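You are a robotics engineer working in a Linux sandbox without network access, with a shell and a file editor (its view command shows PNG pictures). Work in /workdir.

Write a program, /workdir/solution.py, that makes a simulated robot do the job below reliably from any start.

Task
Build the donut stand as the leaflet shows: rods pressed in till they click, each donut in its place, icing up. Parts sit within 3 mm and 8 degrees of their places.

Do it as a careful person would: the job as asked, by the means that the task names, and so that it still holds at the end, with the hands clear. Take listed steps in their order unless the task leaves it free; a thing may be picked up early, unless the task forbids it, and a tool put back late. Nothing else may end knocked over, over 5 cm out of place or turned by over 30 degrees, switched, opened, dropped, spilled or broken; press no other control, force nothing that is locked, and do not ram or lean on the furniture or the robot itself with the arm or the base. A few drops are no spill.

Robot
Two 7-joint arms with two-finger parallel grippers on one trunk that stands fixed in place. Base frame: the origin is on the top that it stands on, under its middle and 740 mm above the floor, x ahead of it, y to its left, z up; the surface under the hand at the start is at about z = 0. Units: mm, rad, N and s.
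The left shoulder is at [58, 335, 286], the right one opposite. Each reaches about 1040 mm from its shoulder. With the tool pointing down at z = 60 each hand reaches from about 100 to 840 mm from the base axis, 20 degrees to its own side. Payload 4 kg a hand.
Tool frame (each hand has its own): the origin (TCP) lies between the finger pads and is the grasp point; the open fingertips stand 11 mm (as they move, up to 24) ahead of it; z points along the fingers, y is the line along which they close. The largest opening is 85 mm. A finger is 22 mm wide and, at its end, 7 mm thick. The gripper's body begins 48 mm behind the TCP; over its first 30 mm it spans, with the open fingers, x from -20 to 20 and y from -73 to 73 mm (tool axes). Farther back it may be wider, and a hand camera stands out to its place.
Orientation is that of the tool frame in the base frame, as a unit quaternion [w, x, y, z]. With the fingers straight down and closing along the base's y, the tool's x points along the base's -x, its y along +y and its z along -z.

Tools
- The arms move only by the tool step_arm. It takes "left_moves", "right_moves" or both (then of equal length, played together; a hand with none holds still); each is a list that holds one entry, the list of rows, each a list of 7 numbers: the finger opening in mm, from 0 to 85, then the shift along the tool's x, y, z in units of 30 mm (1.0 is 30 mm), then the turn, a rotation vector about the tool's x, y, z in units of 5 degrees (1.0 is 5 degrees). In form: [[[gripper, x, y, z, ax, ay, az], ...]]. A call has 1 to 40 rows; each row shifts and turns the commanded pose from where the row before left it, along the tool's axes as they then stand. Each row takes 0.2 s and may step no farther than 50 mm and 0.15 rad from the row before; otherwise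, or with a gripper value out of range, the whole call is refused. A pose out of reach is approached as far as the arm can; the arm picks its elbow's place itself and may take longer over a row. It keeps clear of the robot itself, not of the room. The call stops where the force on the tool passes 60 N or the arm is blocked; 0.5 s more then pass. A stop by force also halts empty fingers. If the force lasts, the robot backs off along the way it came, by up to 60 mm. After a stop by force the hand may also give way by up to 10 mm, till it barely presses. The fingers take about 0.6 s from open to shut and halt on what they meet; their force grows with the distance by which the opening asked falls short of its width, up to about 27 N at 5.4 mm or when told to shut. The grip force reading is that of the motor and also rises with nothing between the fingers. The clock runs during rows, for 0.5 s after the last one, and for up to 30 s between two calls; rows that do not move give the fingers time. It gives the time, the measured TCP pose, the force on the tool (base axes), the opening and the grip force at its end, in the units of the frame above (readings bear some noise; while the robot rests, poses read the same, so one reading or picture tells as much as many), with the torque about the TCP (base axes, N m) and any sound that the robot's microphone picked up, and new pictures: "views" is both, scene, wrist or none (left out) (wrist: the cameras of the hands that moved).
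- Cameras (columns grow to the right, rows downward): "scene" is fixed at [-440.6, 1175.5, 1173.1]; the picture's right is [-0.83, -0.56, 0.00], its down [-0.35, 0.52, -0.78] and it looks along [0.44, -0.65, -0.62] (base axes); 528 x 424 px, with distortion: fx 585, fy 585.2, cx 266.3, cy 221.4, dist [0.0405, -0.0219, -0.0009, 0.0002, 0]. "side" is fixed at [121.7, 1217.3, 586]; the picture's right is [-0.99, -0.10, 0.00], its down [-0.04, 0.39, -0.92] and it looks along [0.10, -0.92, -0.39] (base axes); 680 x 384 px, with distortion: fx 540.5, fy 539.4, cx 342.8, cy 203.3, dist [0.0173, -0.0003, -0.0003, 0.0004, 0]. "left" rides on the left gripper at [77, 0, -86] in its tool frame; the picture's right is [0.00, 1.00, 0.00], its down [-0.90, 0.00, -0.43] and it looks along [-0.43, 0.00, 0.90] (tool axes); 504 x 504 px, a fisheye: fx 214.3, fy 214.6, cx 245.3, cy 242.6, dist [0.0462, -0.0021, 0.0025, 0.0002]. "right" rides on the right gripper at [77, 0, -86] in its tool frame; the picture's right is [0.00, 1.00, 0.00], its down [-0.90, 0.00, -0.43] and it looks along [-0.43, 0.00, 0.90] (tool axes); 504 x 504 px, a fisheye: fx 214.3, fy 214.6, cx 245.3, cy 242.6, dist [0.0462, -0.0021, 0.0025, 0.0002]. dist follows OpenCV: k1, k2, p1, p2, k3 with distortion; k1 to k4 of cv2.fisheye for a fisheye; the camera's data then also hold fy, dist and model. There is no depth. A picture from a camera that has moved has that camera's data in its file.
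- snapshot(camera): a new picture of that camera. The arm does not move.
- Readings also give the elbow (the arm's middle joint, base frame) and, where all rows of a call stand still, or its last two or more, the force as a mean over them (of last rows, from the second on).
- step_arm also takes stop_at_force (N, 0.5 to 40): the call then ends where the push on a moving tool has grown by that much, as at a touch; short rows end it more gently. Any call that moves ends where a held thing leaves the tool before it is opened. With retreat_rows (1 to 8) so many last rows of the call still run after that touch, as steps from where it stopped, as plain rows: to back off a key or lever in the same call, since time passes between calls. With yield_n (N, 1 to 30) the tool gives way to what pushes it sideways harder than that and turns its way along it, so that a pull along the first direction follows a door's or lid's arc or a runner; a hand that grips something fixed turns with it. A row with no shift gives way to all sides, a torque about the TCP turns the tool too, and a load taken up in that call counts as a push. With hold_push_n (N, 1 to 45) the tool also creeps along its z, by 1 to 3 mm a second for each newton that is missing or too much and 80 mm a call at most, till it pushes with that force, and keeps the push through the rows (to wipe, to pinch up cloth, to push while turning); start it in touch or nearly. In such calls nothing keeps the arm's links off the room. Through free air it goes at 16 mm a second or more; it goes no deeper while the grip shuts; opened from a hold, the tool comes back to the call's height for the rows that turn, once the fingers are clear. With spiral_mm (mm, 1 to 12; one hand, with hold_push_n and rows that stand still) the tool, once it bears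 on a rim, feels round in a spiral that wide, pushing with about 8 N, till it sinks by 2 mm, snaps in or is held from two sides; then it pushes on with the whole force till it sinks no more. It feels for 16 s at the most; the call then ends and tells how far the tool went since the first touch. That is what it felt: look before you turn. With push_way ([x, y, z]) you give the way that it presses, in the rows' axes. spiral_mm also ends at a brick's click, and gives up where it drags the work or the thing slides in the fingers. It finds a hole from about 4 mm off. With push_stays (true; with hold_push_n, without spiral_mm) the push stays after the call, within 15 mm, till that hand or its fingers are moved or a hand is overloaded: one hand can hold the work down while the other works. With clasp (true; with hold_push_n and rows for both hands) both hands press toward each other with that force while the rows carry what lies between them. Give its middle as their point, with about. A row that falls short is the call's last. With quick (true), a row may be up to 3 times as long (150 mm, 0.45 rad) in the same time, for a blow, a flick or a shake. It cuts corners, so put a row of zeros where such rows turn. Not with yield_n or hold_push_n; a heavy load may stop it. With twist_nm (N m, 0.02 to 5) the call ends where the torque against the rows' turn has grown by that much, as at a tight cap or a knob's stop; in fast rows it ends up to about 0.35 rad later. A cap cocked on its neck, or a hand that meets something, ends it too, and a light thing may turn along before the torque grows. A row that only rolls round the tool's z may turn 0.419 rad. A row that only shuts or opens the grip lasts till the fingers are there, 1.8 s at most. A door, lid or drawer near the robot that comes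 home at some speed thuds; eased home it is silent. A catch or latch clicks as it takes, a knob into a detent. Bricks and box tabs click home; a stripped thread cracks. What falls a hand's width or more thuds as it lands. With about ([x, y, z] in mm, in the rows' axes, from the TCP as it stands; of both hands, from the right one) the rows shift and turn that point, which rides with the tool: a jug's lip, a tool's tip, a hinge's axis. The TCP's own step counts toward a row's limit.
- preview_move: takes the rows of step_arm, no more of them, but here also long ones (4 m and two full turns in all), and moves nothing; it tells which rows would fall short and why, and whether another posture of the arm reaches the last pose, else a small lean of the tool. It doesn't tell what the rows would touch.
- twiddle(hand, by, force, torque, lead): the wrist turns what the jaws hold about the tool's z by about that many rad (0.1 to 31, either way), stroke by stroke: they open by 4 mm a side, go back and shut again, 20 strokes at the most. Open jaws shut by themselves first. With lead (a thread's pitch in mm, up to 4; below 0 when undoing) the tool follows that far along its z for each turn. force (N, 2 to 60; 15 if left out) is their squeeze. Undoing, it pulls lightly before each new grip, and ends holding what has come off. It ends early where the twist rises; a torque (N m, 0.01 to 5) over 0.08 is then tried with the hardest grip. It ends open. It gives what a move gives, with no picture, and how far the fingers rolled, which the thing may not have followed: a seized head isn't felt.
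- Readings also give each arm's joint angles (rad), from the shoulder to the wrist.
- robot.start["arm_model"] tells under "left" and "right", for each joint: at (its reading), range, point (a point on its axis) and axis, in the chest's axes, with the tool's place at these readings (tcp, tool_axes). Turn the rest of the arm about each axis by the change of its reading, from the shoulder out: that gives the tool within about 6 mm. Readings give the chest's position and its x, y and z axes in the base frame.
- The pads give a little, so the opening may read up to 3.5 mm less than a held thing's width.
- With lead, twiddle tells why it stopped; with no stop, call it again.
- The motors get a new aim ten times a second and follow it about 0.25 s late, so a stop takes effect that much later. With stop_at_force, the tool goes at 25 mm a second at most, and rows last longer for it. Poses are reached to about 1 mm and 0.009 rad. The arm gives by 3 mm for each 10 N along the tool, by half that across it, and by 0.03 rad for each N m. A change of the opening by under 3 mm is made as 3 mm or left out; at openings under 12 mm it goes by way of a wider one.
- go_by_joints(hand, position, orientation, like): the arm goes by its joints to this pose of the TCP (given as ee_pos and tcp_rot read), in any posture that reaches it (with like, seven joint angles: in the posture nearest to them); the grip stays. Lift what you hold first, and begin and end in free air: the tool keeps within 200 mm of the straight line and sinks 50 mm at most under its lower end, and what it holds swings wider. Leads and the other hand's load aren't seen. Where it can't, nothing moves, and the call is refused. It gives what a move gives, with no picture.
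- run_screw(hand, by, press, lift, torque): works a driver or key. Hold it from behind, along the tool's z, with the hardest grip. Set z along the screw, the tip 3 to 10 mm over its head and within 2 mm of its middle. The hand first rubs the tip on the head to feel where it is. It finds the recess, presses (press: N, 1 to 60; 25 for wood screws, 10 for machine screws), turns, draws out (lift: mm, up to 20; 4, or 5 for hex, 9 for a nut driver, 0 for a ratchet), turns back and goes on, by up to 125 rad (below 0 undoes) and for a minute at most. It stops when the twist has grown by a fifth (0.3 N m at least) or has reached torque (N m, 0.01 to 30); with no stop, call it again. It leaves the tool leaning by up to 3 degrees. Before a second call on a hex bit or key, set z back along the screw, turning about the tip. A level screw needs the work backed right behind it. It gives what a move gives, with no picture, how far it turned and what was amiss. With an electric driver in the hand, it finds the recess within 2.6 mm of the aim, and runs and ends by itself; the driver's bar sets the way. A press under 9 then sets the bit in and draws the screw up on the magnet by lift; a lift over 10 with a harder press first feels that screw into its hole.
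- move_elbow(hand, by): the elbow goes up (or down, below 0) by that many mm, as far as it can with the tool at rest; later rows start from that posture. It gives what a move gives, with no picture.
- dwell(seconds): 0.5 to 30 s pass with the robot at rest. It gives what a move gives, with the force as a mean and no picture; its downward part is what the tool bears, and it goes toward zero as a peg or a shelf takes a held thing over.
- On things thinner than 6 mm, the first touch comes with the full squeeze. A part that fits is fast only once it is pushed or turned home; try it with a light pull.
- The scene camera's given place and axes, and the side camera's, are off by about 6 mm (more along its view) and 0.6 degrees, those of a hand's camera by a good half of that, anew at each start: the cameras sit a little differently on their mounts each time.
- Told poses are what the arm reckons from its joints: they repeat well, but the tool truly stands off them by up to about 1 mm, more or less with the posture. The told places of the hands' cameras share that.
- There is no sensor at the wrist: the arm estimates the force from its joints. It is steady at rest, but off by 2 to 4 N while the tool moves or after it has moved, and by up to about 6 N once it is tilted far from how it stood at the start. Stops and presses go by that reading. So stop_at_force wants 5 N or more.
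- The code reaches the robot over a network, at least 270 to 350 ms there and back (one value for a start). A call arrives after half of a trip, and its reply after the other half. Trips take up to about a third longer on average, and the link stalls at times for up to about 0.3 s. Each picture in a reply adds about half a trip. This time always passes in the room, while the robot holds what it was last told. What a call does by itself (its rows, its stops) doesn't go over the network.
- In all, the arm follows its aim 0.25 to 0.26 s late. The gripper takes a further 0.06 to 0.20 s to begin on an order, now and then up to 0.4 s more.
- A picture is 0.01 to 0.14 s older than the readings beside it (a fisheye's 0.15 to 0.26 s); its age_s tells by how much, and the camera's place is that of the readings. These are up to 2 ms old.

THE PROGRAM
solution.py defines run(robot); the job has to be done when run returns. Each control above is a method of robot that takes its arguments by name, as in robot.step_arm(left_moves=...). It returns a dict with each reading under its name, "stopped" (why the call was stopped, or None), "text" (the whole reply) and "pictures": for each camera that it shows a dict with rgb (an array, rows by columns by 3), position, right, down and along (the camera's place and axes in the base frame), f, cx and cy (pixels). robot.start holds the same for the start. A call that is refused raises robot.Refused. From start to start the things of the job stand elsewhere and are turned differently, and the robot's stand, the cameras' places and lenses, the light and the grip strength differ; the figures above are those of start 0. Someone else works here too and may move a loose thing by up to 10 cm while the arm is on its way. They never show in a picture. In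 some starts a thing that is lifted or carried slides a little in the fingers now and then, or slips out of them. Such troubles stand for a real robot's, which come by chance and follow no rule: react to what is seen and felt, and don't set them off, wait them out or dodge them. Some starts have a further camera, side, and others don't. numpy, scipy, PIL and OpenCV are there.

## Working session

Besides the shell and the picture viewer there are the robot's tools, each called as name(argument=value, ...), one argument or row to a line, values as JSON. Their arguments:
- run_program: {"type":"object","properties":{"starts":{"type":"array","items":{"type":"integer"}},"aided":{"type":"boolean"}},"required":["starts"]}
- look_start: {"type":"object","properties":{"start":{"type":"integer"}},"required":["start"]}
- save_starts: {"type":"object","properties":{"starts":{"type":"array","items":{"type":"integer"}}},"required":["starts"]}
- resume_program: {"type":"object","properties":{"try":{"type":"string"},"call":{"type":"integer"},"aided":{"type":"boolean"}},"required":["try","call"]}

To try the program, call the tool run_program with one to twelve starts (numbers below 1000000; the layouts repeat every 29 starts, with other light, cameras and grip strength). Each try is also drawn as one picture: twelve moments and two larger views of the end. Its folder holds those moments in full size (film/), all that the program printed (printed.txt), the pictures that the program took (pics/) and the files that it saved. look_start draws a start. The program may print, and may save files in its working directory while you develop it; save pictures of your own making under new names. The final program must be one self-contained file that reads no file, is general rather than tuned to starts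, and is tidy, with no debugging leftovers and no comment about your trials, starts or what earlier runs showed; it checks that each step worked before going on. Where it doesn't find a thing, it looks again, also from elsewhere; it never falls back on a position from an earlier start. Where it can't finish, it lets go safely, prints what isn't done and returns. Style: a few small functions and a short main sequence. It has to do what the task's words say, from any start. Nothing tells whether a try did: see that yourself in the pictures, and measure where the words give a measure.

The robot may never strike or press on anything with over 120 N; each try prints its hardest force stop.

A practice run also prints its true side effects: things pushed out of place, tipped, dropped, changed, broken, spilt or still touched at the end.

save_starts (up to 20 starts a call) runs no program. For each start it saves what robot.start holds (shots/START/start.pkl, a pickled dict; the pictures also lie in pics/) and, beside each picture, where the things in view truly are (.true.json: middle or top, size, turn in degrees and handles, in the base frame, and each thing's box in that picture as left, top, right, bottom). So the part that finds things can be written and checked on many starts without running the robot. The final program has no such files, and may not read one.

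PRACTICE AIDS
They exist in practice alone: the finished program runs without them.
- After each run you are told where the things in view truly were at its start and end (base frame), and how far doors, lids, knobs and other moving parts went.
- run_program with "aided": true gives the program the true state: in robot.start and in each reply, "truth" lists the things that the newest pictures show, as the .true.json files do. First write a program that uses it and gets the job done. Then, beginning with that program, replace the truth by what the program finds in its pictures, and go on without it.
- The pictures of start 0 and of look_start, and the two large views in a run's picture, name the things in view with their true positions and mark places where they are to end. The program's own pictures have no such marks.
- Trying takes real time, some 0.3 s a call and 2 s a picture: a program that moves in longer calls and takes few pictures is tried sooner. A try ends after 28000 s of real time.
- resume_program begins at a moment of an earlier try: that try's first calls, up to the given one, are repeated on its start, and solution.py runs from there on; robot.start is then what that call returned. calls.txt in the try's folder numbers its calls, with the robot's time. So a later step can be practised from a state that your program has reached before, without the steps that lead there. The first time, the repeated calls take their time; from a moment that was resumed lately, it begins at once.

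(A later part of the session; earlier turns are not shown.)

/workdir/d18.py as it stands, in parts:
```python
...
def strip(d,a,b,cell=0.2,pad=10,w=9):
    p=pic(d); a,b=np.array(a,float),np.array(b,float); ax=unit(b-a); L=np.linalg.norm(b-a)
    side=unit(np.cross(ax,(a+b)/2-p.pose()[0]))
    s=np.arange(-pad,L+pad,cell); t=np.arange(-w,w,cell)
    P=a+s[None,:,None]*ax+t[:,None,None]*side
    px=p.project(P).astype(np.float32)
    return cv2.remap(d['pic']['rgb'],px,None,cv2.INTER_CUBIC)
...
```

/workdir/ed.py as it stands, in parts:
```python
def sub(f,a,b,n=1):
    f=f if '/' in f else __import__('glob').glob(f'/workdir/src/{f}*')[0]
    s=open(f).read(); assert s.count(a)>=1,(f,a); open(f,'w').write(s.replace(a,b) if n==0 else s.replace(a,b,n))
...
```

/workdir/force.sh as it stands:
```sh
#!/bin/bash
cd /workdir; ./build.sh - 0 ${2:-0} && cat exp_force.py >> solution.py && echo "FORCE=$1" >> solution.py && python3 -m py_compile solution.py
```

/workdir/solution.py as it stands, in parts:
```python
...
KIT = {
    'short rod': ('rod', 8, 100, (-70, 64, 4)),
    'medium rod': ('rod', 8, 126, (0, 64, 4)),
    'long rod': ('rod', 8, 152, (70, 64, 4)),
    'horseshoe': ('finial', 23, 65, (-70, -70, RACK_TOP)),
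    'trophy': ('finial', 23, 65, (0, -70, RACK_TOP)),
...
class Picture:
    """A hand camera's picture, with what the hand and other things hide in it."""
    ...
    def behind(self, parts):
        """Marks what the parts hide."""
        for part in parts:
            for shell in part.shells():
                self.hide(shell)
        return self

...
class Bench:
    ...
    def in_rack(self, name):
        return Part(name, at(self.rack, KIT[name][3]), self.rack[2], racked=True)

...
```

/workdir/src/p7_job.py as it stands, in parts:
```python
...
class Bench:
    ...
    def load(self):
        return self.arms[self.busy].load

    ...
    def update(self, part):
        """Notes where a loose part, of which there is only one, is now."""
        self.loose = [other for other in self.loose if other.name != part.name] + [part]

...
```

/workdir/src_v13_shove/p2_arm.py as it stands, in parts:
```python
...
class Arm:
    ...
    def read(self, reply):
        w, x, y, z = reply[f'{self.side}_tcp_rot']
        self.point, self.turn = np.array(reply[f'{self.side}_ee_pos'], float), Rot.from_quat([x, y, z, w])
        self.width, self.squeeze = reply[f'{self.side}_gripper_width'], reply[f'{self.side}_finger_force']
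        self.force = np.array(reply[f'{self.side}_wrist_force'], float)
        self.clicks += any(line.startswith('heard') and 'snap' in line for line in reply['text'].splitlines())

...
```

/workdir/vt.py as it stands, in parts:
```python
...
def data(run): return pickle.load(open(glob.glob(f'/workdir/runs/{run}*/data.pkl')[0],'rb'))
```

```bash
cd /workdir && cat src/dbg.py build.sh; sed -n 120,150p runs/060_start146/calls.txt | cut -c1-120
```

```text
import pickle as _pk, traceback as _tb
_LOG=open('log.txt','w'); _DATA=[]; _S={'n':0,'t':0,'bench':None}
_SKIP=('chest','ee_pos','tcp_rot','wrist_force','ft_torque','gripper_width','finger_force','time_s','elbow','joint angles','joints allow','mean force')
def _f(a):
    if isinstance(a,(np.ndarray,list,tuple)): return '['+' '.join(_f(x) for x in a)+']'
    return f'{a:.2f}' if isinstance(a,(float,np.floating)) else str(a)
def _r(v): return ' '.join(f'{x:.1f}' for x in v)
def note(*a): _LOG.write(f"#{_S['n']} t{_S['t']:.0f} "+' '.join(_f(x) for x in a)+'\n'); _LOG.flush()
class _Spy:
    def __init__(s,r): s.r=r; s.start=r.start; s.Refused=r.Refused
    def __getattr__(s,k):
        def call(**kw):
            try: rep=getattr(s.r,k)(**kw)
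            except s.Refused as e: _S['n']+=1; note('REFUSED',k,e); raise
            _S['n']+=1; _S['t']=rep.get('time_s',_S['t']); _S['truth']=rep.get('truth')
            if k!='snapshot':
                x=' | '.join(l.split('; the comm')[0] for l in rep['text'].split('\n') if l.strip() and not any(q in l for q in _SKIP))
                side=kw.get('hand') or ('left' if 'left_moves' in kw else 'right' if 'right_moves' in kw else _S['bench'].busy)
                if k!='preview_move': note(' .',k[:4],side[0],_r(rep[side+'_ee_pos']),'F',_r(rep[side+'_wrist_force']),'w',rep[side+'_gripper_width'],rep[side+'_finger_force'],_r(rep[side+'_joint angles'])+' e%.0f'%rep[side+'_elbow'][2],x[:400])
                else: note(' . preview',x[:200])
            return rep
        return call
_look=Arm.look
def _spy_look(arm):
    p=_look(arm); b=_S['bench']
    _DATA.append(dict(n=_S['n'],side=arm.side,pic=p.shot,point=arm.point,turn=arm.turn.as_quat(),width=arm.width,mounting=arm.mounting.copy(),truth=_S['truth'],base=b.base,rack=b.rack,
        loose=[(q.name,q.foot.copy(),q.yaw) for q in b.loose],built=[(q.name,q.foot.copy(),q.yaw) for q in b.built],step=_S.get('step')))
    note('picture',len(_DATA)-1)
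    return p
Arm.look=_spy_look
_init=Bench.__init__
def _spy_init(b,r): _init(b,r); _S['bench']=b
Bench.__init__=_spy_init
_STATES={}
def _state(b):
    P=lambda ps:[(q.name,q.foot.tolist(),float(q.yaw)) for q in ps]
    return dict(arms={k:(a.aim.tolist(),a.facing.as_quat().tolist(),float(a.opening),a.mounting.tolist()) for k,a in b.arms.items()},
        base=b.base.tolist(),rack=b.rack.tolist(),busy=b.busy,loose=P(b.loose),built=P(b.built),fences=[tuple(map(float,f)) for f in b.fences],tray=[t.tolist() for t in b.tray])
_do=do_step
_FIRST=len(RESUME[1]['built']) if RESUME else 0
def do_step(b,name,place):
    k=_S['k']=_S.get('k',-1)+1
    if k<_FIRST or COUNT and k>=_FIRST+COUNT: return
    _S['step']=(name,place); _STATES[len(b.built)]=(_S['n'],_state(b)); _pk.dump(_STATES,open('states.pkl','wb'))
    note('STEP',len(b.built),name,place)
    if RESUME and len(RESUME)>2 and k==_FIRST:
        for a in b.arms.values(): a.aim,a.facing,a.opening=a.point,a.turn,float(np.clip(a.width,0,85))
        b.busy=RESUME[2]; b.setbacks[name]+=1
        try: free_hand(b); make_good(b,name,place)
        except Trouble as t: note('TROUBLE',t); free_hand(b)
    return _do(b,name,place)
if RESUME:
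    _S['n']=RESUME[0]
    def survey(b):
        st=RESUME[1]
        for k,(aim,q,o,m) in st['arms'].items():
            a=b.arms[k]; a.aim,a.facing,a.opening=np.array(aim),Rot.from_quat(q),o; a.mounting[:]=m
        b.base,b.rack,b.busy,b.fences=np.array(st['base']),np.array(st['rack']),st['busy'],st['fences']
        b.tray=[np.array(t) for t in st.get('tray',[])]
        b.loose,b.built=([Part(n,np.array(f),y) for n,f,y in st[k]] for k in ('loose','built'))
_run=run
def run(robot):
    try: _run(_Spy(robot))
    except Exception: print(_tb.format_exc()[-900:])
    finally: _pk.dump(_DATA,open('data.pkl','wb'))
#!/bin/bash
# ./build.sh [final] | [RUN STEP [COUNT]]
cd /workdir
if [ "$1" = final ]; then cat src/p[0-9]*.py | grep -v '^ *note(' | sed -e :a -e '/^\n*$/{$d;N;ba' -e '}' > solution.py; exit; fi
cat src/p[0-9]*.py > solution.py
python3 - "$@" >> solution.py <<'P'
import sys,pickle,glob
a=sys.argv[1:]; R=None; C=0
if a and a[0]!='-':
    d=glob.glob(f'/workdir/runs/{a[0]}*')[0]; R=pickle.load(open(d+'/states.pkl','rb'))[int(a[1])]
    L=open(d+'/log.txt').read().split('\n'); T=[l.split()[1] for l in L if l.startswith(f'#{R[0]} ')][0]
    print('resume',d,'log call',R[0],T,[l for l in open(d+'/calls.txt').read().split('\n') if l and abs(float(l.split()[1])-float(T[1:]))<0.6],file=sys.stderr)
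if len(a)>2: C=int(a[2])
if len(a)>3: R=(int(a[3]),R[1],a[4])
print(f'RESUME={R!r}\nCOUNT={C}')
P
cat src/dbg.py >> solution.py
python3 -m py_compile solution.py
120 303.4 s go_by_joints
121 303.7 s snapshot
122 308.7 s go_by_joints
123 309.0 s snapshot
124 314.3 s go_by_joints
125 319.8 s go_by_joints
126 320.1 s snapshot
127 327.5 s go_by_joints
128 334.0 s go_by_joints
129 334.4 s preview_move
130 335.9 s step_arm
131 336.3 s snapshot
132 338.2 s step_arm
133 338.5 s snapshot
134 340.6 s step_arm
135 341.0 s snapshot
136 343.0 s step_arm
137 343.4 s snapshot
138 344.7 s step_arm
139 346.1 s step_arm
140 352.8 s step_arm
141 359.5 s go_by_joints
142 359.9 s snapshot
143 365.7 s go_by_joints
144 366.0 s snapshot
145 373.1 s go_by_joints
146 377.2 s go_by_joints
147 377.5 s snapshot
148 384.1 s go_by_joints
149 390.6 s go_by_joints
150 391.0 s preview_move
```

```bash
cd /workdir && cat src/p3*.py | head -45; python3 - <<'EOF'
import pickle
D=pickle.load(open('/workdir/runs/060_start146/data.pkl','rb'))
for d in D[:5]: print(d['n'],d['side'],d['point'],d['mounting'],d['pic'].keys())
print(D[-1]['mounting'])
EOF
sed -n 116,120p runs/060_start146/calls.txt
```

```text
# ---------------------------------------------------------------- pictures


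class Picture:
    """A hand camera's picture, with what the hand and other things hide in it."""

    def __init__(self, shot, arm):
        self.shot, self.mounting = shot, arm.mounting
        rgb = cv2.GaussianBlur(shot['rgb'].astype(np.float32), (0, 0), 0.6)
        grey = (rgb.min(2) > 0.72 * rgb.max(2)) & (rgb.min(2) > 80) & (rgb.max(2) < 245)
        tint = np.median(rgb[grey] / rgb[grey].mean(1, keepdims=True), 0)
        self.rgb = np.maximum(rgb / tint.astype(np.float32), rgb * (rgb > 245))
        self.open = np.zeros(rgb.shape[:2], np.uint8)
        cv2.circle(self.open, (round(shot['cx']), round(shot['cy'])), 240, 1, -1)
        for piece in gripper(arm.width):
            self.hide(arm.point + arm.turn.apply(piece))
        self.bench_grey = np.median(self.plan(arm.point * [1, 1, 0], 200, 8)[1][..., 0])

    def pose(self, mounting=None):
        """The camera's place and axes, corrected by its mounting error (mm, degrees)."""
        error = self.mounting if mounting is None else mounting
        axes = np.array([self.shot['right'], self.shot['down'], self.shot['along']], float)
        return self.shot['position'] + error[:3] @ axes, Rot.from_rotvec(-error[3:], degrees=True).as_matrix() @ axes

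    def project(self, points, mounting=None):
        place, axes = self.pose(mounting)
        local = (points - place) @ axes.T
        off = np.hypot(local[..., 0], local[..., 1]) + 1e-9
        angle = np.arctan2(off, local[..., 2])
        bent = angle * np.polyval([*self.shot['dist'][::-1], 1], np.minimum(angle, 1.6) ** 2) / off
        return local[..., :2] * bent[..., None] * [self.shot['f'], self.shot['fy']] + [self.shot['cx'], self.shot['cy']]

    def hide(self, points):
        cv2.fillConvexPoly(self.open, cv2.convexHull(self.project(points).round().astype(np.int32)), 0)

    def behind(self, parts):
        """Marks what the parts hide."""
        for part in parts:
            for shell in part.shells():
                self.hide(shell)
        return self

    def read(self, pixels):
        """Colours at the pixels, and whether each is in plain view."""
        grid = pixels.reshape(-1, pixels.shape[-2], 2).astype(np.float32)
5 right [ 330.2 -620.1  329.9] [0. 0. 0. 0. 0. 0.] dict_keys(['position', 'right', 'down', 'along', 'f', 'cx', 'cy', 'fy', 'dist', 'model', 'age_s', 'rgb'])
7 right [ 329.5 -200.1  330.4] [0. 0. 0. 0. 0. 0.] dict_keys(['position', 'right', 'down', 'along', 'f', 'cx', 'cy', 'fy', 'dist', 'model', 'age_s', 'rgb'])
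10 left [329.6 220.2 329.6] [0. 0. 0. 0. 0. 0.] dict_keys(['position', 'right', 'down', 'along', 'f', 'cx', 'cy', 'fy', 'dist', 'model', 'age_s', 'rgb'])
14 left [ 316.7 -157.7  249.9] [0. 0. 0. 0. 0. 0.] dict_keys(['position', 'right', 'down', 'along', 'f', 'cx', 'cy', 'fy', 'dist', 'model', 'age_s', 'rgb'])
16 left [ 317.5 -158.5  134.2] [0. 0. 0. 0. 0. 0.] dict_keys(['position', 'right', 'down', 'along', 'f', 'cx', 'cy', 'fy', 'dist', 'model', 'age_s', 'rgb'])
[ 4.92983533  3.1178694  -1.70741846  0.00806184  0.14887791  0.44546672]
116 281.2 s step_arm
117 282.4 s step_arm
118 294.4 s go_by_joints
119 295.4 s step_arm
120 303.4 s go_by_joints
```

```bash
cd /workdir && python3 - <<'EOF'
from ed import *
sub('/workdir/build.sh',"print(f'RESUME={R!r}\\nCOUNT={C}')","print(f'RESUME={R!r}\\nCOUNT={C}\\nFROM={d if R else None!r}')")
sub('/workdir/src/dbg.py',"""for k in ('loose','built'))
_run""","""for k in ('loose','built'))
        b.loose=[b.in_rack(p.name) if p.home else p for p in b.loose]; b.settled=[p.foot for p in b.loose if p.is_ring]
        import types
        for d in _pk.load(open(FROM+'/data.pkl','rb'))[:3]:
            arm=types.SimpleNamespace(point=d['point'],turn=Rot.from_quat(d['turn']),width=d['width'],mounting=b.arms[d['side']].mounting)
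            b.first_pictures.append(Picture(d['pic'],arm).behind(b.in_rack(n) for n in KIT if KIT[n][3]))
_run""")
EOF
./build.sh 060_start146 1 1 119 right; grep -n "^RESUME\|^FROM\|^COUNT" solution.py | cut -c1-100
```

```text
1857:RESUME=(119, {'arms': {'left': ([150.0, 820.0, 350.0], [0.8191520442889918, 0.5735764363510462,
1858:COUNT=1
1859:FROM='/workdir/runs/060_start146'resume /workdir/runs/060_start146 log call 102 t255 ['102 254.8 s step_arm']
```

resume_program(
  try="060_start146",
  call=119,
)

```text
start 146: the program ran to its end; ended at 711 s after 179 calls; force stops 0; side effects: none; picture: runs/061_start146/film.png
truly, at the start (base frame, mm): marble base middle [266.0, -164.0, 12.0], turned 18.0 degrees; oak disc middle [330.0, -381.0, 26.0], turned -84.0 degrees; strawberry ring donut middle [209.0, 213.0, 18.0], turned -124.0 degrees; vanilla ring donut middle [288.0, 220.0, 18.0], turned -77.0 degrees; chocolate ring donut middle [131.0, 207.0, 18.0], turned -30.0 degrees; horseshoe finial middle [260.0, -393.0, 52.0], turned -84.0 degrees; oak disc middle [338.0, -455.0, 26.0], turned -84.0 degrees; chocolate ring donut middle [137.0, 128.0, 18.0], turned 158.0 degrees; strawberry ring donut middle [216.0, 135.0, 18.0], turned -155.0 degrees; vanilla ring donut middle [295.0, 141.0, 18.0], turned -108.0 degrees; strawberry ring donut middle [223.0, 56.0, 18.0], turned -61.0 degrees; trophy finial middle [268.0, -463.0, 51.0], turned -84.0 degrees; oak disc middle [346.0, -530.0, 26.0], turned -84.0 degrees; vanilla ring donut middle [302.0, 63.0, 18.0], turned 127.0 degrees; chocolate ring donut middle [144.0, 49.0, 18.0], turned 174.0 degrees; rose finial middle [275.0, -533.0, 51.0], turned -84.0 degrees
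truly, at the end (base frame, mm): marble base middle [266.0, -164.0, 12.0], turned 18.0 degrees; oak disc middle [330.0, -381.0, 26.0], turned -84.0 degrees; strawberry ring donut middle [209.0, 213.0, 18.0], turned -124.0 degrees; vanilla ring donut middle [288.0, 220.0, 18.0], turned -77.0 degrees; chocolate ring donut middle [131.0, 207.0, 18.0], turned -30.0 degrees; horseshoe finial middle [260.0, -393.0, 52.0], turned -84.0 degrees; oak disc middle [337.0, -456.0, 26.0], turned -84.0 degrees; chocolate ring donut middle [137.0, 128.0, 18.0], turned 158.0 degrees; strawberry ring donut middle [216.0, 135.0, 18.0], turned -155.0 degrees; vanilla ring donut middle [295.0, 141.0, 18.0], turned -108.0 degrees; strawberry ring donut middle [223.0, 56.0, 18.0], turned -61.0 degrees; trophy finial middle [268.0, -463.0, 51.0], turned -84.0 degrees; oak disc middle [345.0, -530.0, 26.0], turned -84.0 degrees; vanilla ring donut middle [302.0, 63.0, 18.0], turned 127.0 degrees; chocolate ring donut middle [144.0, 49.0, 18.0], turned 174.0 degrees; rose finial middle [275.0, -533.0, 51.0], turned -84.0 degrees
The long rod (middle): the fingers met something.
The donut stand is built.
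```

```bash
cd /workdir && grep -v " \. \|picture" runs/061_start146/log.txt | cut -c1-200; grep -B8 "TROUBLE" runs/061_start146/log.txt | cut -c1-220; grep "snap" runs/061_start146/log.txt | cut -c1-200
```

```text
#119 t0 STEP 1 long rod middle
#127 t321 base [-0.45 0.56 -0.21] 0.95
#127 t321 rack [-0.69 0.04 -0.00] 0.95
#127 t321 stock [336.29 -455.28 276.16] 19
#140 t348 stray long rod 0.36 [367.27 -343.59 4.72] [-0.99 -0.11 0.02] -86.97
#140 t348 take long rod right 0 0 0 2.41
#149 t380 drag [-5.00 44.72 0.00] [0.50 -2.40 0.80] [-3.62 44.55 -2.52]
#163 t400 stray long rod 0.41 [366.90 -334.72 5.65] [0.99 0.11 -0.01] -83.09
#163 t400 take long rod right 0 0 90 2.24
#172 t434 drag [-4.96 44.73 0.00] [0.70 -1.70 -0.80] [-4.80 45.22 -3.85]
#186 t458 stray long rod 0.39 [366.26 -325.48 4.10] [0.99 0.11 -0.01] -85.92
#186 t458 take long rod right 90 8 180 2.71
#195 t478 TROUBLE the fingers met something
#204 t505 base [0.18 0.04 0.04] 0.96
#204 t505 rack [-0.88 0.05 -0.01] 0.93
#204 t505 stock [336.29 -455.28 276.16] 19
#217 t533 stray long rod 0.39 [365.29 -325.14 4.11] [-0.99 -0.11 -0.01] 93.77
#217 t533 take long rod right 0 0 90 1.19
#226 t565 drag [28.18 35.09 0.00] [-2.70 -1.70 4.40] [28.11 35.34 -0.91]
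#240 t585 stray long rod 0.40 [390.23 -301.10 4.41] [-0.99 -0.11 0.02] 96.36
#240 t585 take long rod right 90 8 0 1.18
#253 t613 grip 7.60 44.30 [0.10 -0.10 -0.48]
#264 t640 felt end -2.60 40
#269 t650 passed 7.60 44.60 [4.30 0.40 3.90] [0.50 -1.50 -1.10]
#274 t664 set 180 0.39
#279 t671 base [1.41 2.80 0.19] 0.96
#282 t680 touch [0.65 -0.20 0.46] [-1.10 0.60 1.00]
#284 t681 foot [1.18 -0.27 0.00] 1.00
#287 t688 tried [0.00 0.00 0.00] [-1.46 0.22 -14.71] 19.00 [0.50 -1.00 1.80]
#290 t692 pressed [261.30 -148.10 144.00] [-0.80 1.60 13.00]
#295 t698 base [0.05 0.28 0.07] 0.96
#188 t468  . go_b r 354.0 -326.5 309.2 F 0.8 -0.8 -0.4 w 22.00 0.10 1.6 -0.3 1.3 1.9 0.3 1.3 -0.3 e691 
#189 t468  . preview every row is in reach
#190 t471  . step r 353.1 -326.7 139.1 F 0.8 -0.4 -0.1 w 22.00 0.00 2.2 -0.5 2.0 2.2 0.6 0.8 -0.5 e667 
#191 t472  . step r 353.8 -326.4 94.7 F 1.5 0.2 0.1 w 22.00 0.10 2.4 -0.5 2.2 2.3 0.8 0.7 -0.7 e649 
#192 t473  . step r 354.0 -326.5 94.9 F 1.5 0.2 0.1 w 22.00 0.10 2.4 -0.5 2.2 2.3 0.8 0.7 -0.7 e649 
#193 t474  . step r 354.1 -326.8 80.5 F 0.4 0.2 1.7 w 22.00 0.10 2.4 -0.6 2.2 2.3 0.8 0.6 -0.7 e642 
#194 t475  . step r 353.8 -326.2 65.1 F 0.2 -1.5 1.3 w 22.00 0.10 2.5 -0.6 2.3 2.3 0.9 0.6 -0.8 e636 
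#195 t478  . step r 353.6 -326.9 38.0 F -0.1 0.6 0.9 w 22.00 0.10 2.6 -0.7 2.4 2.4 1.0 0.5 -0.9 e623 stopped in row 4 (right hand): the force on the tool changed by as much as was asked
#195 t478 TROUBLE the fingers met something
#290 t692  . step l 261.3 -148.1 144.0 F -0.8 1.6 13.0 w 7.60 44.70 1.2 0.6 -0.0 1.5 0.0 1.0 -1.5 e622 heard: snap
```

```bash
cd /workdir && python3 - <<'EOF'
import glob,re,collections
C=collections.Counter(); n=0
for d in sorted(glob.glob('runs/0[3-6]*_start*')):
    try: t=open(d+'/printed.txt').read(); calls=len(open(d+'/calls.txt').read().split('\n'))
    except Exception: continue
    ev=re.findall(r'The ([a-z ]+) \(\w+\): it slipped',t)
    if ev: print(d[5:],calls,ev,'|',t.strip().split('\n')[-1][:60], 'GAVE' in t)
    C.update(ev); n+=1
print(n,C)
EOF
```

```text
030_start12 205 ['long rod'] | Stopped: the long rod could not be built in. Not done: long  False
030_start8 170 ['medium rod'] | Stopped: the medium rod could not be built in. Not done: med False
038_start12 788 ['disc'] | The donut stand is built. False
038_start20 831 ['strawberry'] | The donut stand is built. False
038_start23 819 ['vanilla', 'strawberry'] | Stopped: the strawberry could not be built in. Not done: str False
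038_start24 790 ['chocolate'] | The donut stand is built. False
046_start102 869 ['trophy'] | The donut stand is built. False
046_start8 790 ['disc'] | The donut stand is built. False
048_start106 1099 ['strawberry'] | Stopped: the horseshoe could not be built in. Not done: hors False
050_start115 400 ['medium rod', 'medium rod', 'medium rod'] | The donut stand is built. True
052_start115 449 ['short rod'] | The donut stand is built. False
053_start121 2608 ['long rod'] | The donut stand is built. True
053_start122 1536 ['disc'] | The donut stand is built. True
054_start121 843 ['medium rod'] | The donut stand is built. True
056_start133 884 ['strawberry'] | The donut stand is built. False
057_start139 1324 ['vanilla', 'vanilla'] | The donut stand is built. False
057_start140 605 ['vanilla', 'vanilla'] | The donut stand is built. True
057_start141 1095 ['vanilla'] | The donut stand is built. True
057_start144 1542 ['long rod', 'disc'] | The donut stand is built. False
060_start146 205 ['long rod'] | The donut stand is built. True
120 Counter({'vanilla': 6, 'medium rod': 5, 'long rod': 4, 'disc': 4, 'strawberry': 4, 'chocolate': 1, 'trophy': 1, 'short rod': 1})
```

```bash
cd /workdir && cp -r src src_v14 && ./force.sh "{'short rod':1,'medium rod':1,'long rod':1}" 3
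```

```text
(no output)
```

run_program(
  starts=[151,152,153,154,155,156,157,158],
  aided=true,
)

```text
start 151: the program ran to its end; ended at 1079 s after 522 calls; force stops 0; side effects: none; picture: runs/062_start151/film.png
truly, at the start (base frame, mm): marble base middle [193.0, 34.0, 12.0], turned -116.0 degrees; oak disc middle [314.0, -196.0, 26.0], turned -85.0 degrees; strawberry ring donut middle [304.0, 424.0, 18.0], turned -130.0 degrees; vanilla ring donut middle [383.0, 423.0, 18.0], turned -83.0 degrees; chocolate ring donut middle [225.0, 426.0, 18.0], turned -36.0 degrees; horseshoe finial middle [244.0, -207.0, 52.0], turned -85.0 degrees; oak disc middle [320.0, -271.0, 26.0], turned -85.0 degrees; chocolate ring donut middle [223.0, 347.0, 18.0], turned 152.0 degrees; strawberry ring donut middle [302.0, 345.0, 18.0], turned -161.0 degrees; vanilla ring donut middle [381.0, 344.0, 18.0], turned -114.0 degrees; strawberry ring donut middle [301.0, 266.0, 18.0], turned -67.0 degrees; trophy finial middle [250.0, -276.0, 51.0], turned -85.0 degrees; oak disc middle [326.0, -345.0, 26.0], turned -85.0 degrees; vanilla ring donut middle [380.0, 265.0, 18.0], turned 121.0 degrees; chocolate ring donut middle [222.0, 268.0, 18.0], turned 168.0 degrees; rose finial middle [256.0, -347.0, 51.0], turned -85.0 degrees
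truly, at the end (base frame, mm): marble base middle [193.0, 34.0, 12.0], turned -116.0 degrees; oak disc middle [314.0, -195.0, 26.0], turned -85.0 degrees; strawberry ring donut middle [304.0, 424.0, 18.0], turned -130.0 degrees; vanilla ring donut middle [383.0, 423.0, 18.0], turned -83.0 degrees; chocolate ring donut middle [225.0, 426.0, 18.0], turned -36.0 degrees; horseshoe finial middle [244.0, -206.0, 52.0], turned -85.0 degrees; oak disc middle [320.0, -270.0, 26.0], turned -85.0 degrees; chocolate ring donut middle [223.0, 347.0, 18.0], turned 152.0 degrees; strawberry ring donut middle [302.0, 345.0, 18.0], turned -161.0 degrees; vanilla ring donut middle [381.0, 344.0, 18.0], turned -114.0 degrees; strawberry ring donut middle [301.0, 266.0, 18.0], turned -67.0 degrees; trophy finial middle [250.0, -276.0, 51.0], turned -85.0 degrees; oak disc middle [327.0, -345.0, 26.0], turned -85.0 degrees; vanilla ring donut middle [380.0, 265.0, 18.0], turned 121.0 degrees; chocolate ring donut middle [222.0, 268.0, 18.0], turned 168.0 degrees; rose finial middle [256.0, -346.0, 51.0], turned -85.0 degrees
The medium rod (left): forced drop.
The medium rod (left): it did not click.
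The long rod (middle): forced drop.
The long rod (middle): it did not click.
The short rod (right): forced drop.
The donut stand is built.

start 152: the program ran to its end; ended at 784 s after 335 calls; force stops 0; side effects: none; picture: runs/062_start152/film.png
truly, at the start (base frame, mm): marble base middle [253.0, 38.0, 12.0], turned 71.0 degrees; oak disc middle [351.0, -211.0, 26.0], turned -107.0 degrees; strawberry ring donut middle [320.0, 414.0, 18.0], turned -129.0 degrees; vanilla ring donut middle [399.0, 414.0, 18.0], turned -82.0 degrees; chocolate ring donut middle [241.0, 414.0, 18.0], turned -35.0 degrees; horseshoe finial middle [282.0, -195.0, 52.0], turned -107.0 degrees; oak disc middle [329.0, -282.0, 26.0], turned -107.0 degrees; chocolate ring donut middle [241.0, 335.0, 18.0], turned 153.0 degrees; strawberry ring donut middle [320.0, 335.0, 18.0], turned -160.0 degrees; vanilla ring donut middle [399.0, 335.0, 18.0], turned -113.0 degrees; strawberry ring donut middle [320.0, 256.0, 18.0], turned -66.0 degrees; trophy finial middle [262.0, -262.0, 51.0], turned -107.0 degrees; oak disc middle [307.0, -354.0, 26.0], turned -107.0 degrees; vanilla ring donut middle [399.0, 256.0, 18.0], turned 122.0 degrees; chocolate ring donut middle [241.0, 256.0, 18.0], turned 169.0 degrees; rose finial middle [241.0, -329.0, 51.0], turned -107.0 degrees
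truly, at the end (base frame, mm): marble base middle [253.0, 38.0, 12.0], turned 71.0 degrees; oak disc middle [351.0, -211.0, 26.0], turned -107.0 degrees; strawberry ring donut middle [320.0, 414.0, 18.0], turned -129.0 degrees; vanilla ring donut middle [399.0, 414.0, 18.0], turned -82.0 degrees; chocolate ring donut middle [241.0, 414.0, 18.0], turned -35.0 degrees; horseshoe finial middle [282.0, -195.0, 52.0], turned -107.0 degrees; oak disc middle [329.0, -282.0, 26.0], turned -107.0 degrees; chocolate ring donut middle [241.0, 335.0, 18.0], turned 153.0 degrees; strawberry ring donut middle [320.0, 335.0, 18.0], turned -160.0 degrees; vanilla ring donut middle [399.0, 335.0, 18.0], turned -113.0 degrees; strawberry ring donut middle [320.0, 256.0, 18.0], turned -66.0 degrees; trophy finial middle [262.0, -262.0, 51.0], turned -107.0 degrees; oak disc middle [307.0, -354.0, 26.0], turned -107.0 degrees; vanilla ring donut middle [399.0, 256.0, 18.0], turned 122.0 degrees; chocolate ring donut middle [241.0, 256.0, 18.0], turned 169.0 degrees; rose finial middle [241.0, -329.0, 51.0], turned -107.0 degrees
The medium rod (left): forced drop.
The medium rod (left): it does not stand where it was sought.
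The medium rod (left): it does not stand where it was sought.
The medium rod (left): it does not stand where it was sought.
The medium rod (left): it does not stand where it was sought.
GAVE UP medium rod
The donut stand is built.

start 153: the program ran to its end; ended at 804 s after 368 calls; force stops 0; side effects: none; picture: runs/062_start153/film.png
truly, at the start (base frame, mm): marble base middle [318.0, 101.0, 12.0], turned -89.0 degrees; oak disc middle [265.0, -162.0, 26.0], turned -77.0 degrees; strawberry ring donut middle [309.0, 467.0, 18.0], turned -127.0 degrees; vanilla ring donut middle [388.0, 470.0, 18.0], turned -80.0 degrees; chocolate ring donut middle [230.0, 465.0, 18.0], turned -33.0 degrees; horseshoe finial middle [198.0, -183.0, 52.0], turned -77.0 degrees; oak disc middle [283.0, -235.0, 26.0], turned -77.0 degrees; chocolate ring donut middle [232.0, 386.0, 18.0], turned 155.0 degrees; strawberry ring donut middle [311.0, 388.0, 18.0], turned -158.0 degrees; vanilla ring donut middle [390.0, 391.0, 18.0], turned -111.0 degrees; strawberry ring donut middle [314.0, 309.0, 18.0], turned -64.0 degrees; trophy finial middle [214.0, -251.0, 51.0], turned -77.0 degrees; oak disc middle [300.0, -308.0, 26.0], turned -77.0 degrees; vanilla ring donut middle [393.0, 312.0, 18.0], turned 124.0 degrees; chocolate ring donut middle [235.0, 307.0, 18.0], turned 171.0 degrees; rose finial middle [231.0, -320.0, 51.0], turned -77.0 degrees
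truly, at the end (base frame, mm): marble base middle [318.0, 101.0, 12.0], turned -89.0 degrees; oak disc middle [411.0, -46.0, 18.0], turned 67.0 degrees; strawberry ring donut middle [309.0, 467.0, 18.0], turned -127.0 degrees; vanilla ring donut middle [388.0, 470.0, 18.0], turned -80.0 degrees; chocolate ring donut middle [230.0, 465.0, 18.0], turned -33.0 degrees; horseshoe finial middle [314.0, 132.0, 55.0], turned 98.0 degrees; oak disc middle [330.0, 186.0, 51.0], turned 132.0 degrees; chocolate ring donut middle [232.0, 387.0, 18.0], turned 154.0 degrees; strawberry ring donut middle [311.0, 388.0, 18.0], turned -158.0 degrees; vanilla ring donut middle [386.0, 400.0, 18.0], turned -117.0 degrees; strawberry ring donut middle [314.0, 310.0, 17.0], turned -65.0 degrees; trophy finial middle [278.0, 212.0, 57.0], turned 108.0 degrees; oak disc middle [312.0, 257.0, 53.0], turned 136.0 degrees; vanilla ring donut middle [407.0, 351.0, 17.0], turned 158.0 degrees; chocolate ring donut middle [226.0, 307.0, 17.0], turned 173.0 degrees; rose finial middle [264.0, 347.0, 13.0], turned 92.0 degrees
The medium rod (left): forced drop.
The medium rod (left): it did not click.
The medium rod (left): the hands do not get together.
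The medium rod (left): it did not click.
The medium rod (left): the fingers missed it.
GAVE UP medium rod
The donut stand is built.

start 154: the program ran to its end; ended at 888 s after 413 calls; force stops 0; side effects: none; picture: runs/062_start154/film.png
truly, at the start (base frame, mm): marble base middle [268.0, -34.0, 12.0], turned -159.0 degrees; oak disc middle [353.0, -244.0, 26.0], turned -87.0 degrees; strawberry ring donut middle [300.0, 306.0, 18.0], turned -132.0 degrees; vanilla ring donut middle [378.0, 302.0, 18.0], turned -85.0 degrees; chocolate ring donut middle [221.0, 310.0, 18.0], turned -38.0 degrees; horseshoe finial middle [284.0, -252.0, 52.0], turned -87.0 degrees; oak disc middle [357.0, -319.0, 26.0], turned -87.0 degrees; chocolate ring donut middle [216.0, 231.0, 18.0], turned 150.0 degrees; strawberry ring donut middle [295.0, 227.0, 18.0], turned -163.0 degrees; vanilla ring donut middle [374.0, 223.0, 18.0], turned -116.0 degrees; strawberry ring donut middle [291.0, 148.0, 18.0], turned -69.0 degrees; trophy finial middle [287.0, -322.0, 51.0], turned -87.0 degrees; oak disc middle [360.0, -394.0, 26.0], turned -87.0 degrees; vanilla ring donut middle [370.0, 144.0, 18.0], turned 119.0 degrees; chocolate ring donut middle [212.0, 152.0, 18.0], turned 166.0 degrees; rose finial middle [290.0, -392.0, 51.0], turned -87.0 degrees
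truly, at the end (base frame, mm): marble base middle [268.0, -34.0, 12.0], turned -159.0 degrees; oak disc middle [353.0, -244.0, 26.0], turned -87.0 degrees; strawberry ring donut middle [300.0, 306.0, 18.0], turned -132.0 degrees; vanilla ring donut middle [378.0, 302.0, 18.0], turned -85.0 degrees; chocolate ring donut middle [221.0, 310.0, 18.0], turned -38.0 degrees; horseshoe finial middle [284.0, -252.0, 52.0], turned -87.0 degrees; oak disc middle [357.0, -319.0, 26.0], turned -87.0 degrees; chocolate ring donut middle [216.0, 231.0, 18.0], turned 150.0 degrees; strawberry ring donut middle [295.0, 227.0, 18.0], turned -163.0 degrees; vanilla ring donut middle [374.0, 223.0, 18.0], turned -116.0 degrees; strawberry ring donut middle [291.0, 148.0, 18.0], turned -69.0 degrees; trophy finial middle [287.0, -322.0, 51.0], turned -87.0 degrees; oak disc middle [360.0, -394.0, 26.0], turned -87.0 degrees; vanilla ring donut middle [370.0, 144.0, 18.0], turned 119.0 degrees; chocolate ring donut middle [212.0, 152.0, 18.0], turned 166.0 degrees; rose finial middle [290.0, -392.0, 51.0], turned -87.0 degrees
The medium rod (left): forced drop.
The medium rod (left): it did not click.
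The medium rod (left): the hands do not get together.
Freeing the hand: its place is out of reach.
The medium rod (left): it does not stand where it was sought.
The medium rod (left): it did not click.
The medium rod (left): the hands do not get together.
GAVE UP medium rod
The donut stand is built.

start 155: the program ran to its end; ended at 1215 s after 551 calls; force stops 0; side effects: none; picture: runs/062_start155/film.png
truly, at the start (base frame, mm): marble base middle [258.0, 35.0, 12.0], turned -67.0 degrees; oak disc middle [290.0, -206.0, 26.0], turned -68.0 degrees; strawberry ring donut middle [304.0, 426.0, 18.0], turned -131.0 degrees; vanilla ring donut middle [382.0, 423.0, 18.0], turned -84.0 degrees; chocolate ring donut middle [225.0, 428.0, 18.0], turned -37.0 degrees; horseshoe finial middle [227.0, -236.0, 52.0], turned -68.0 degrees; oak disc middle [318.0, -275.0, 26.0], turned -68.0 degrees; chocolate ring donut middle [222.0, 349.0, 18.0], turned 151.0 degrees; strawberry ring donut middle [301.0, 347.0, 18.0], turned -162.0 degrees; vanilla ring donut middle [380.0, 344.0, 18.0], turned -115.0 degrees; strawberry ring donut middle [299.0, 268.0, 18.0], turned -68.0 degrees; trophy finial middle [253.0, -301.0, 51.0], turned -68.0 degrees; oak disc middle [346.0, -345.0, 26.0], turned -68.0 degrees; vanilla ring donut middle [378.0, 266.0, 18.0], turned 120.0 degrees; chocolate ring donut middle [220.0, 270.0, 18.0], turned 167.0 degrees; rose finial middle [279.0, -366.0, 51.0], turned -68.0 degrees
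truly, at the end (base frame, mm): marble base middle [258.0, 35.0, 12.0], turned -67.0 degrees; oak disc middle [290.0, -206.0, 26.0], turned -68.0 degrees; strawberry ring donut middle [304.0, 426.0, 18.0], turned -131.0 degrees; vanilla ring donut middle [382.0, 423.0, 18.0], turned -84.0 degrees; chocolate ring donut middle [225.0, 428.0, 18.0], turned -37.0 degrees; horseshoe finial middle [227.0, -236.0, 52.0], turned -68.0 degrees; oak disc middle [318.0, -275.0, 26.0], turned -68.0 degrees; chocolate ring donut middle [222.0, 349.0, 18.0], turned 151.0 degrees; strawberry ring donut middle [301.0, 347.0, 18.0], turned -162.0 degrees; vanilla ring donut middle [380.0, 344.0, 18.0], turned -115.0 degrees; strawberry ring donut middle [299.0, 268.0, 18.0], turned -68.0 degrees; trophy finial middle [253.0, -301.0, 51.0], turned -68.0 degrees; oak disc middle [346.0, -345.0, 26.0], turned -68.0 degrees; vanilla ring donut middle [378.0, 266.0, 18.0], turned 120.0 degrees; chocolate ring donut middle [220.0, 270.0, 18.0], turned 167.0 degrees; rose finial middle [279.0, -366.0, 51.0], turned -68.0 degrees
The medium rod (left): forced drop.
The long rod (middle): forced drop.
The long rod (middle): it did not click.
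The short rod (right): forced drop.
The short rod (right): it did not click.
The donut stand is built.

start 156: the program ran to its end; ended at 1602 s after 758 calls; force stops 0; side effects: none; picture: runs/062_start156/film.png
truly, at the start (base frame, mm): marble base middle [237.0, -30.0, 12.0], turned 34.0 degrees; oak disc middle [292.0, -250.0, 26.0], turned -101.0 degrees; strawberry ring donut middle [270.0, 353.0, 18.0], turned -121.0 degrees; vanilla ring donut middle [349.0, 363.0, 18.0], turned -74.0 degrees; chocolate ring donut middle [192.0, 342.0, 18.0], turned -27.0 degrees; horseshoe finial middle [222.0, -242.0, 52.0], turned -101.0 degrees; oak disc middle [278.0, -324.0, 26.0], turned -101.0 degrees; chocolate ring donut middle [202.0, 264.0, 18.0], turned 161.0 degrees; strawberry ring donut middle [281.0, 274.0, 18.0], turned -152.0 degrees; vanilla ring donut middle [359.0, 285.0, 18.0], turned -105.0 degrees; strawberry ring donut middle [291.0, 196.0, 18.0], turned -58.0 degrees; trophy finial middle [209.0, -311.0, 51.0], turned -101.0 degrees; oak disc middle [264.0, -398.0, 26.0], turned -101.0 degrees; vanilla ring donut middle [370.0, 207.0, 18.0], turned 130.0 degrees; chocolate ring donut middle [213.0, 185.0, 18.0], turned 177.0 degrees; rose finial middle [196.0, -380.0, 51.0], turned -101.0 degrees
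truly, at the end (base frame, mm): marble base middle [238.0, -30.0, 12.0], turned 34.0 degrees; oak disc middle [291.0, -250.0, 26.0], turned -101.0 degrees; strawberry ring donut middle [270.0, 353.0, 18.0], turned -121.0 degrees; vanilla ring donut middle [349.0, 363.0, 18.0], turned -74.0 degrees; chocolate ring donut middle [192.0, 342.0, 18.0], turned -27.0 degrees; horseshoe finial middle [222.0, -243.0, 52.0], turned -97.0 degrees; oak disc middle [277.0, -324.0, 26.0], turned -101.0 degrees; chocolate ring donut middle [202.0, 264.0, 18.0], turned 161.0 degrees; strawberry ring donut middle [281.0, 274.0, 18.0], turned -152.0 degrees; vanilla ring donut middle [359.0, 285.0, 18.0], turned -105.0 degrees; strawberry ring donut middle [291.0, 196.0, 18.0], turned -58.0 degrees; trophy finial middle [209.0, -311.0, 51.0], turned -101.0 degrees; oak disc middle [264.0, -398.0, 26.0], turned -101.0 degrees; vanilla ring donut middle [370.0, 207.0, 18.0], turned 130.0 degrees; chocolate ring donut middle [213.0, 185.0, 18.0], turned 177.0 degrees; rose finial middle [196.0, -380.0, 51.0], turned -101.0 degrees
The medium rod (left): forced drop.
The medium rod (left): it did not click.
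The long rod (middle): forced drop.
The short rod (right): forced drop.
The short rod (right): it does not go in.
Freeing the hand: it does not go in.
The short rod (right): it does not stand where it was sought.
The short rod (right): the fingers met something.
The short rod (right): it does not stand where it was sought.
GAVE UP short rod
The donut stand is built.

start 157: the program ran to its end; ended at 787 s after 335 calls; force stops 0; side effects: none; picture: runs/062_start157/film.png
truly, at the start (base frame, mm): marble base middle [173.0, 93.0, 12.0], turned -86.0 degrees; oak disc middle [319.0, -179.0, 26.0], turned -110.0 degrees; strawberry ring donut middle [316.0, 472.0, 18.0], turned -127.0 degrees; vanilla ring donut middle [395.0, 474.0, 18.0], turned -80.0 degrees; chocolate ring donut middle [237.0, 470.0, 18.0], turned -33.0 degrees; horseshoe finial middle [252.0, -159.0, 52.0], turned -110.0 degrees; oak disc middle [293.0, -249.0, 26.0], turned -110.0 degrees; chocolate ring donut middle [239.0, 391.0, 18.0], turned 155.0 degrees; strawberry ring donut middle [318.0, 393.0, 18.0], turned -158.0 degrees; vanilla ring donut middle [397.0, 395.0, 18.0], turned -111.0 degrees; strawberry ring donut middle [320.0, 314.0, 18.0], turned -64.0 degrees; trophy finial middle [227.0, -225.0, 51.0], turned -110.0 degrees; oak disc middle [267.0, -319.0, 26.0], turned -110.0 degrees; vanilla ring donut middle [399.0, 316.0, 18.0], turned 124.0 degrees; chocolate ring donut middle [241.0, 312.0, 18.0], turned 171.0 degrees; rose finial middle [203.0, -291.0, 51.0], turned -110.0 degrees
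truly, at the end (base frame, mm): marble base middle [173.0, 94.0, 12.0], turned -86.0 degrees; oak disc middle [319.0, -179.0, 26.0], turned -110.0 degrees; strawberry ring donut middle [316.0, 472.0, 18.0], turned -127.0 degrees; vanilla ring donut middle [395.0, 474.0, 18.0], turned -80.0 degrees; chocolate ring donut middle [237.0, 470.0, 18.0], turned -33.0 degrees; horseshoe finial middle [252.0, -159.0, 52.0], turned -110.0 degrees; oak disc middle [293.0, -249.0, 26.0], turned -110.0 degrees; chocolate ring donut middle [239.0, 391.0, 18.0], turned 155.0 degrees; strawberry ring donut middle [318.0, 393.0, 18.0], turned -158.0 degrees; vanilla ring donut middle [397.0, 395.0, 18.0], turned -111.0 degrees; strawberry ring donut middle [320.0, 314.0, 18.0], turned -64.0 degrees; trophy finial middle [227.0, -225.0, 51.0], turned -110.0 degrees; oak disc middle [267.0, -319.0, 26.0], turned -110.0 degrees; vanilla ring donut middle [399.0, 316.0, 18.0], turned 124.0 degrees; chocolate ring donut middle [241.0, 312.0, 18.0], turned 171.0 degrees; rose finial middle [203.0, -291.0, 51.0], turned -110.0 degrees
The medium rod (left): forced drop.
The medium rod (left): it does not stand where it was sought.
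The medium rod (left): it did not click.
The medium rod (left): the hands do not get together.
The medium rod (left): it does not stand where it was sought.
GAVE UP medium rod
The donut stand is built.

start 158: the program ran to its end; ended at 1424 s after 649 calls; force stops 0; side effects: none; picture: runs/062_start158/film.png
truly, at the start (base frame, mm): marble base middle [278.0, -55.0, 12.0], turned -33.0 degrees; oak disc middle [285.0, -263.0, 26.0], turned -83.0 degrees; strawberry ring donut middle [311.0, 320.0, 18.0], turned -129.0 degrees; vanilla ring donut middle [390.0, 319.0, 18.0], turned -82.0 degrees; chocolate ring donut middle [232.0, 320.0, 18.0], turned -35.0 degrees; horseshoe finial middle [216.0, -276.0, 52.0], turned -83.0 degrees; oak disc middle [293.0, -337.0, 26.0], turned -83.0 degrees; chocolate ring donut middle [232.0, 241.0, 18.0], turned 153.0 degrees; strawberry ring donut middle [311.0, 241.0, 18.0], turned -160.0 degrees; vanilla ring donut middle [390.0, 240.0, 18.0], turned -113.0 degrees; strawberry ring donut middle [310.0, 162.0, 18.0], turned -66.0 degrees; trophy finial middle [224.0, -345.0, 51.0], turned -83.0 degrees; oak disc middle [302.0, -412.0, 26.0], turned -83.0 degrees; vanilla ring donut middle [389.0, 161.0, 18.0], turned 122.0 degrees; chocolate ring donut middle [231.0, 162.0, 18.0], turned 169.0 degrees; rose finial middle [232.0, -415.0, 51.0], turned -83.0 degrees
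truly, at the end (base frame, mm): marble base middle [278.0, -55.0, 12.0], turned -33.0 degrees; oak disc middle [284.0, -263.0, 26.0], turned -83.0 degrees; strawberry ring donut middle [311.0, 320.0, 18.0], turned -129.0 degrees; vanilla ring donut middle [390.0, 319.0, 18.0], turned -82.0 degrees; chocolate ring donut middle [232.0, 320.0, 18.0], turned -35.0 degrees; horseshoe finial middle [169.0, -293.0, 25.0], turned -64.0 degrees; oak disc middle [293.0, -337.0, 26.0], turned -83.0 degrees; chocolate ring donut middle [232.0, 241.0, 18.0], turned 153.0 degrees; strawberry ring donut middle [311.0, 241.0, 18.0], turned -160.0 degrees; vanilla ring donut middle [390.0, 240.0, 18.0], turned -113.0 degrees; strawberry ring donut middle [310.0, 162.0, 18.0], turned -66.0 degrees; trophy finial middle [224.0, -345.0, 51.0], turned -83.0 degrees; oak disc middle [302.0, -411.0, 26.0], turned -83.0 degrees; vanilla ring donut middle [389.0, 161.0, 18.0], turned 122.0 degrees; chocolate ring donut middle [231.0, 162.0, 18.0], turned 169.0 degrees; rose finial middle [232.0, -415.0, 51.0], turned -83.0 degrees
The medium rod (left): forced drop.
The medium rod (left): it did not click.
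The long rod (middle): forced drop.
The short rod (right): forced drop.
The short rod (right): it did not click.
The short rod (right): the hands do not get together.
The short rod (right): it did not click.
The short rod (right): the hands do not get together.
GAVE UP short rod
The donut stand is built.
```

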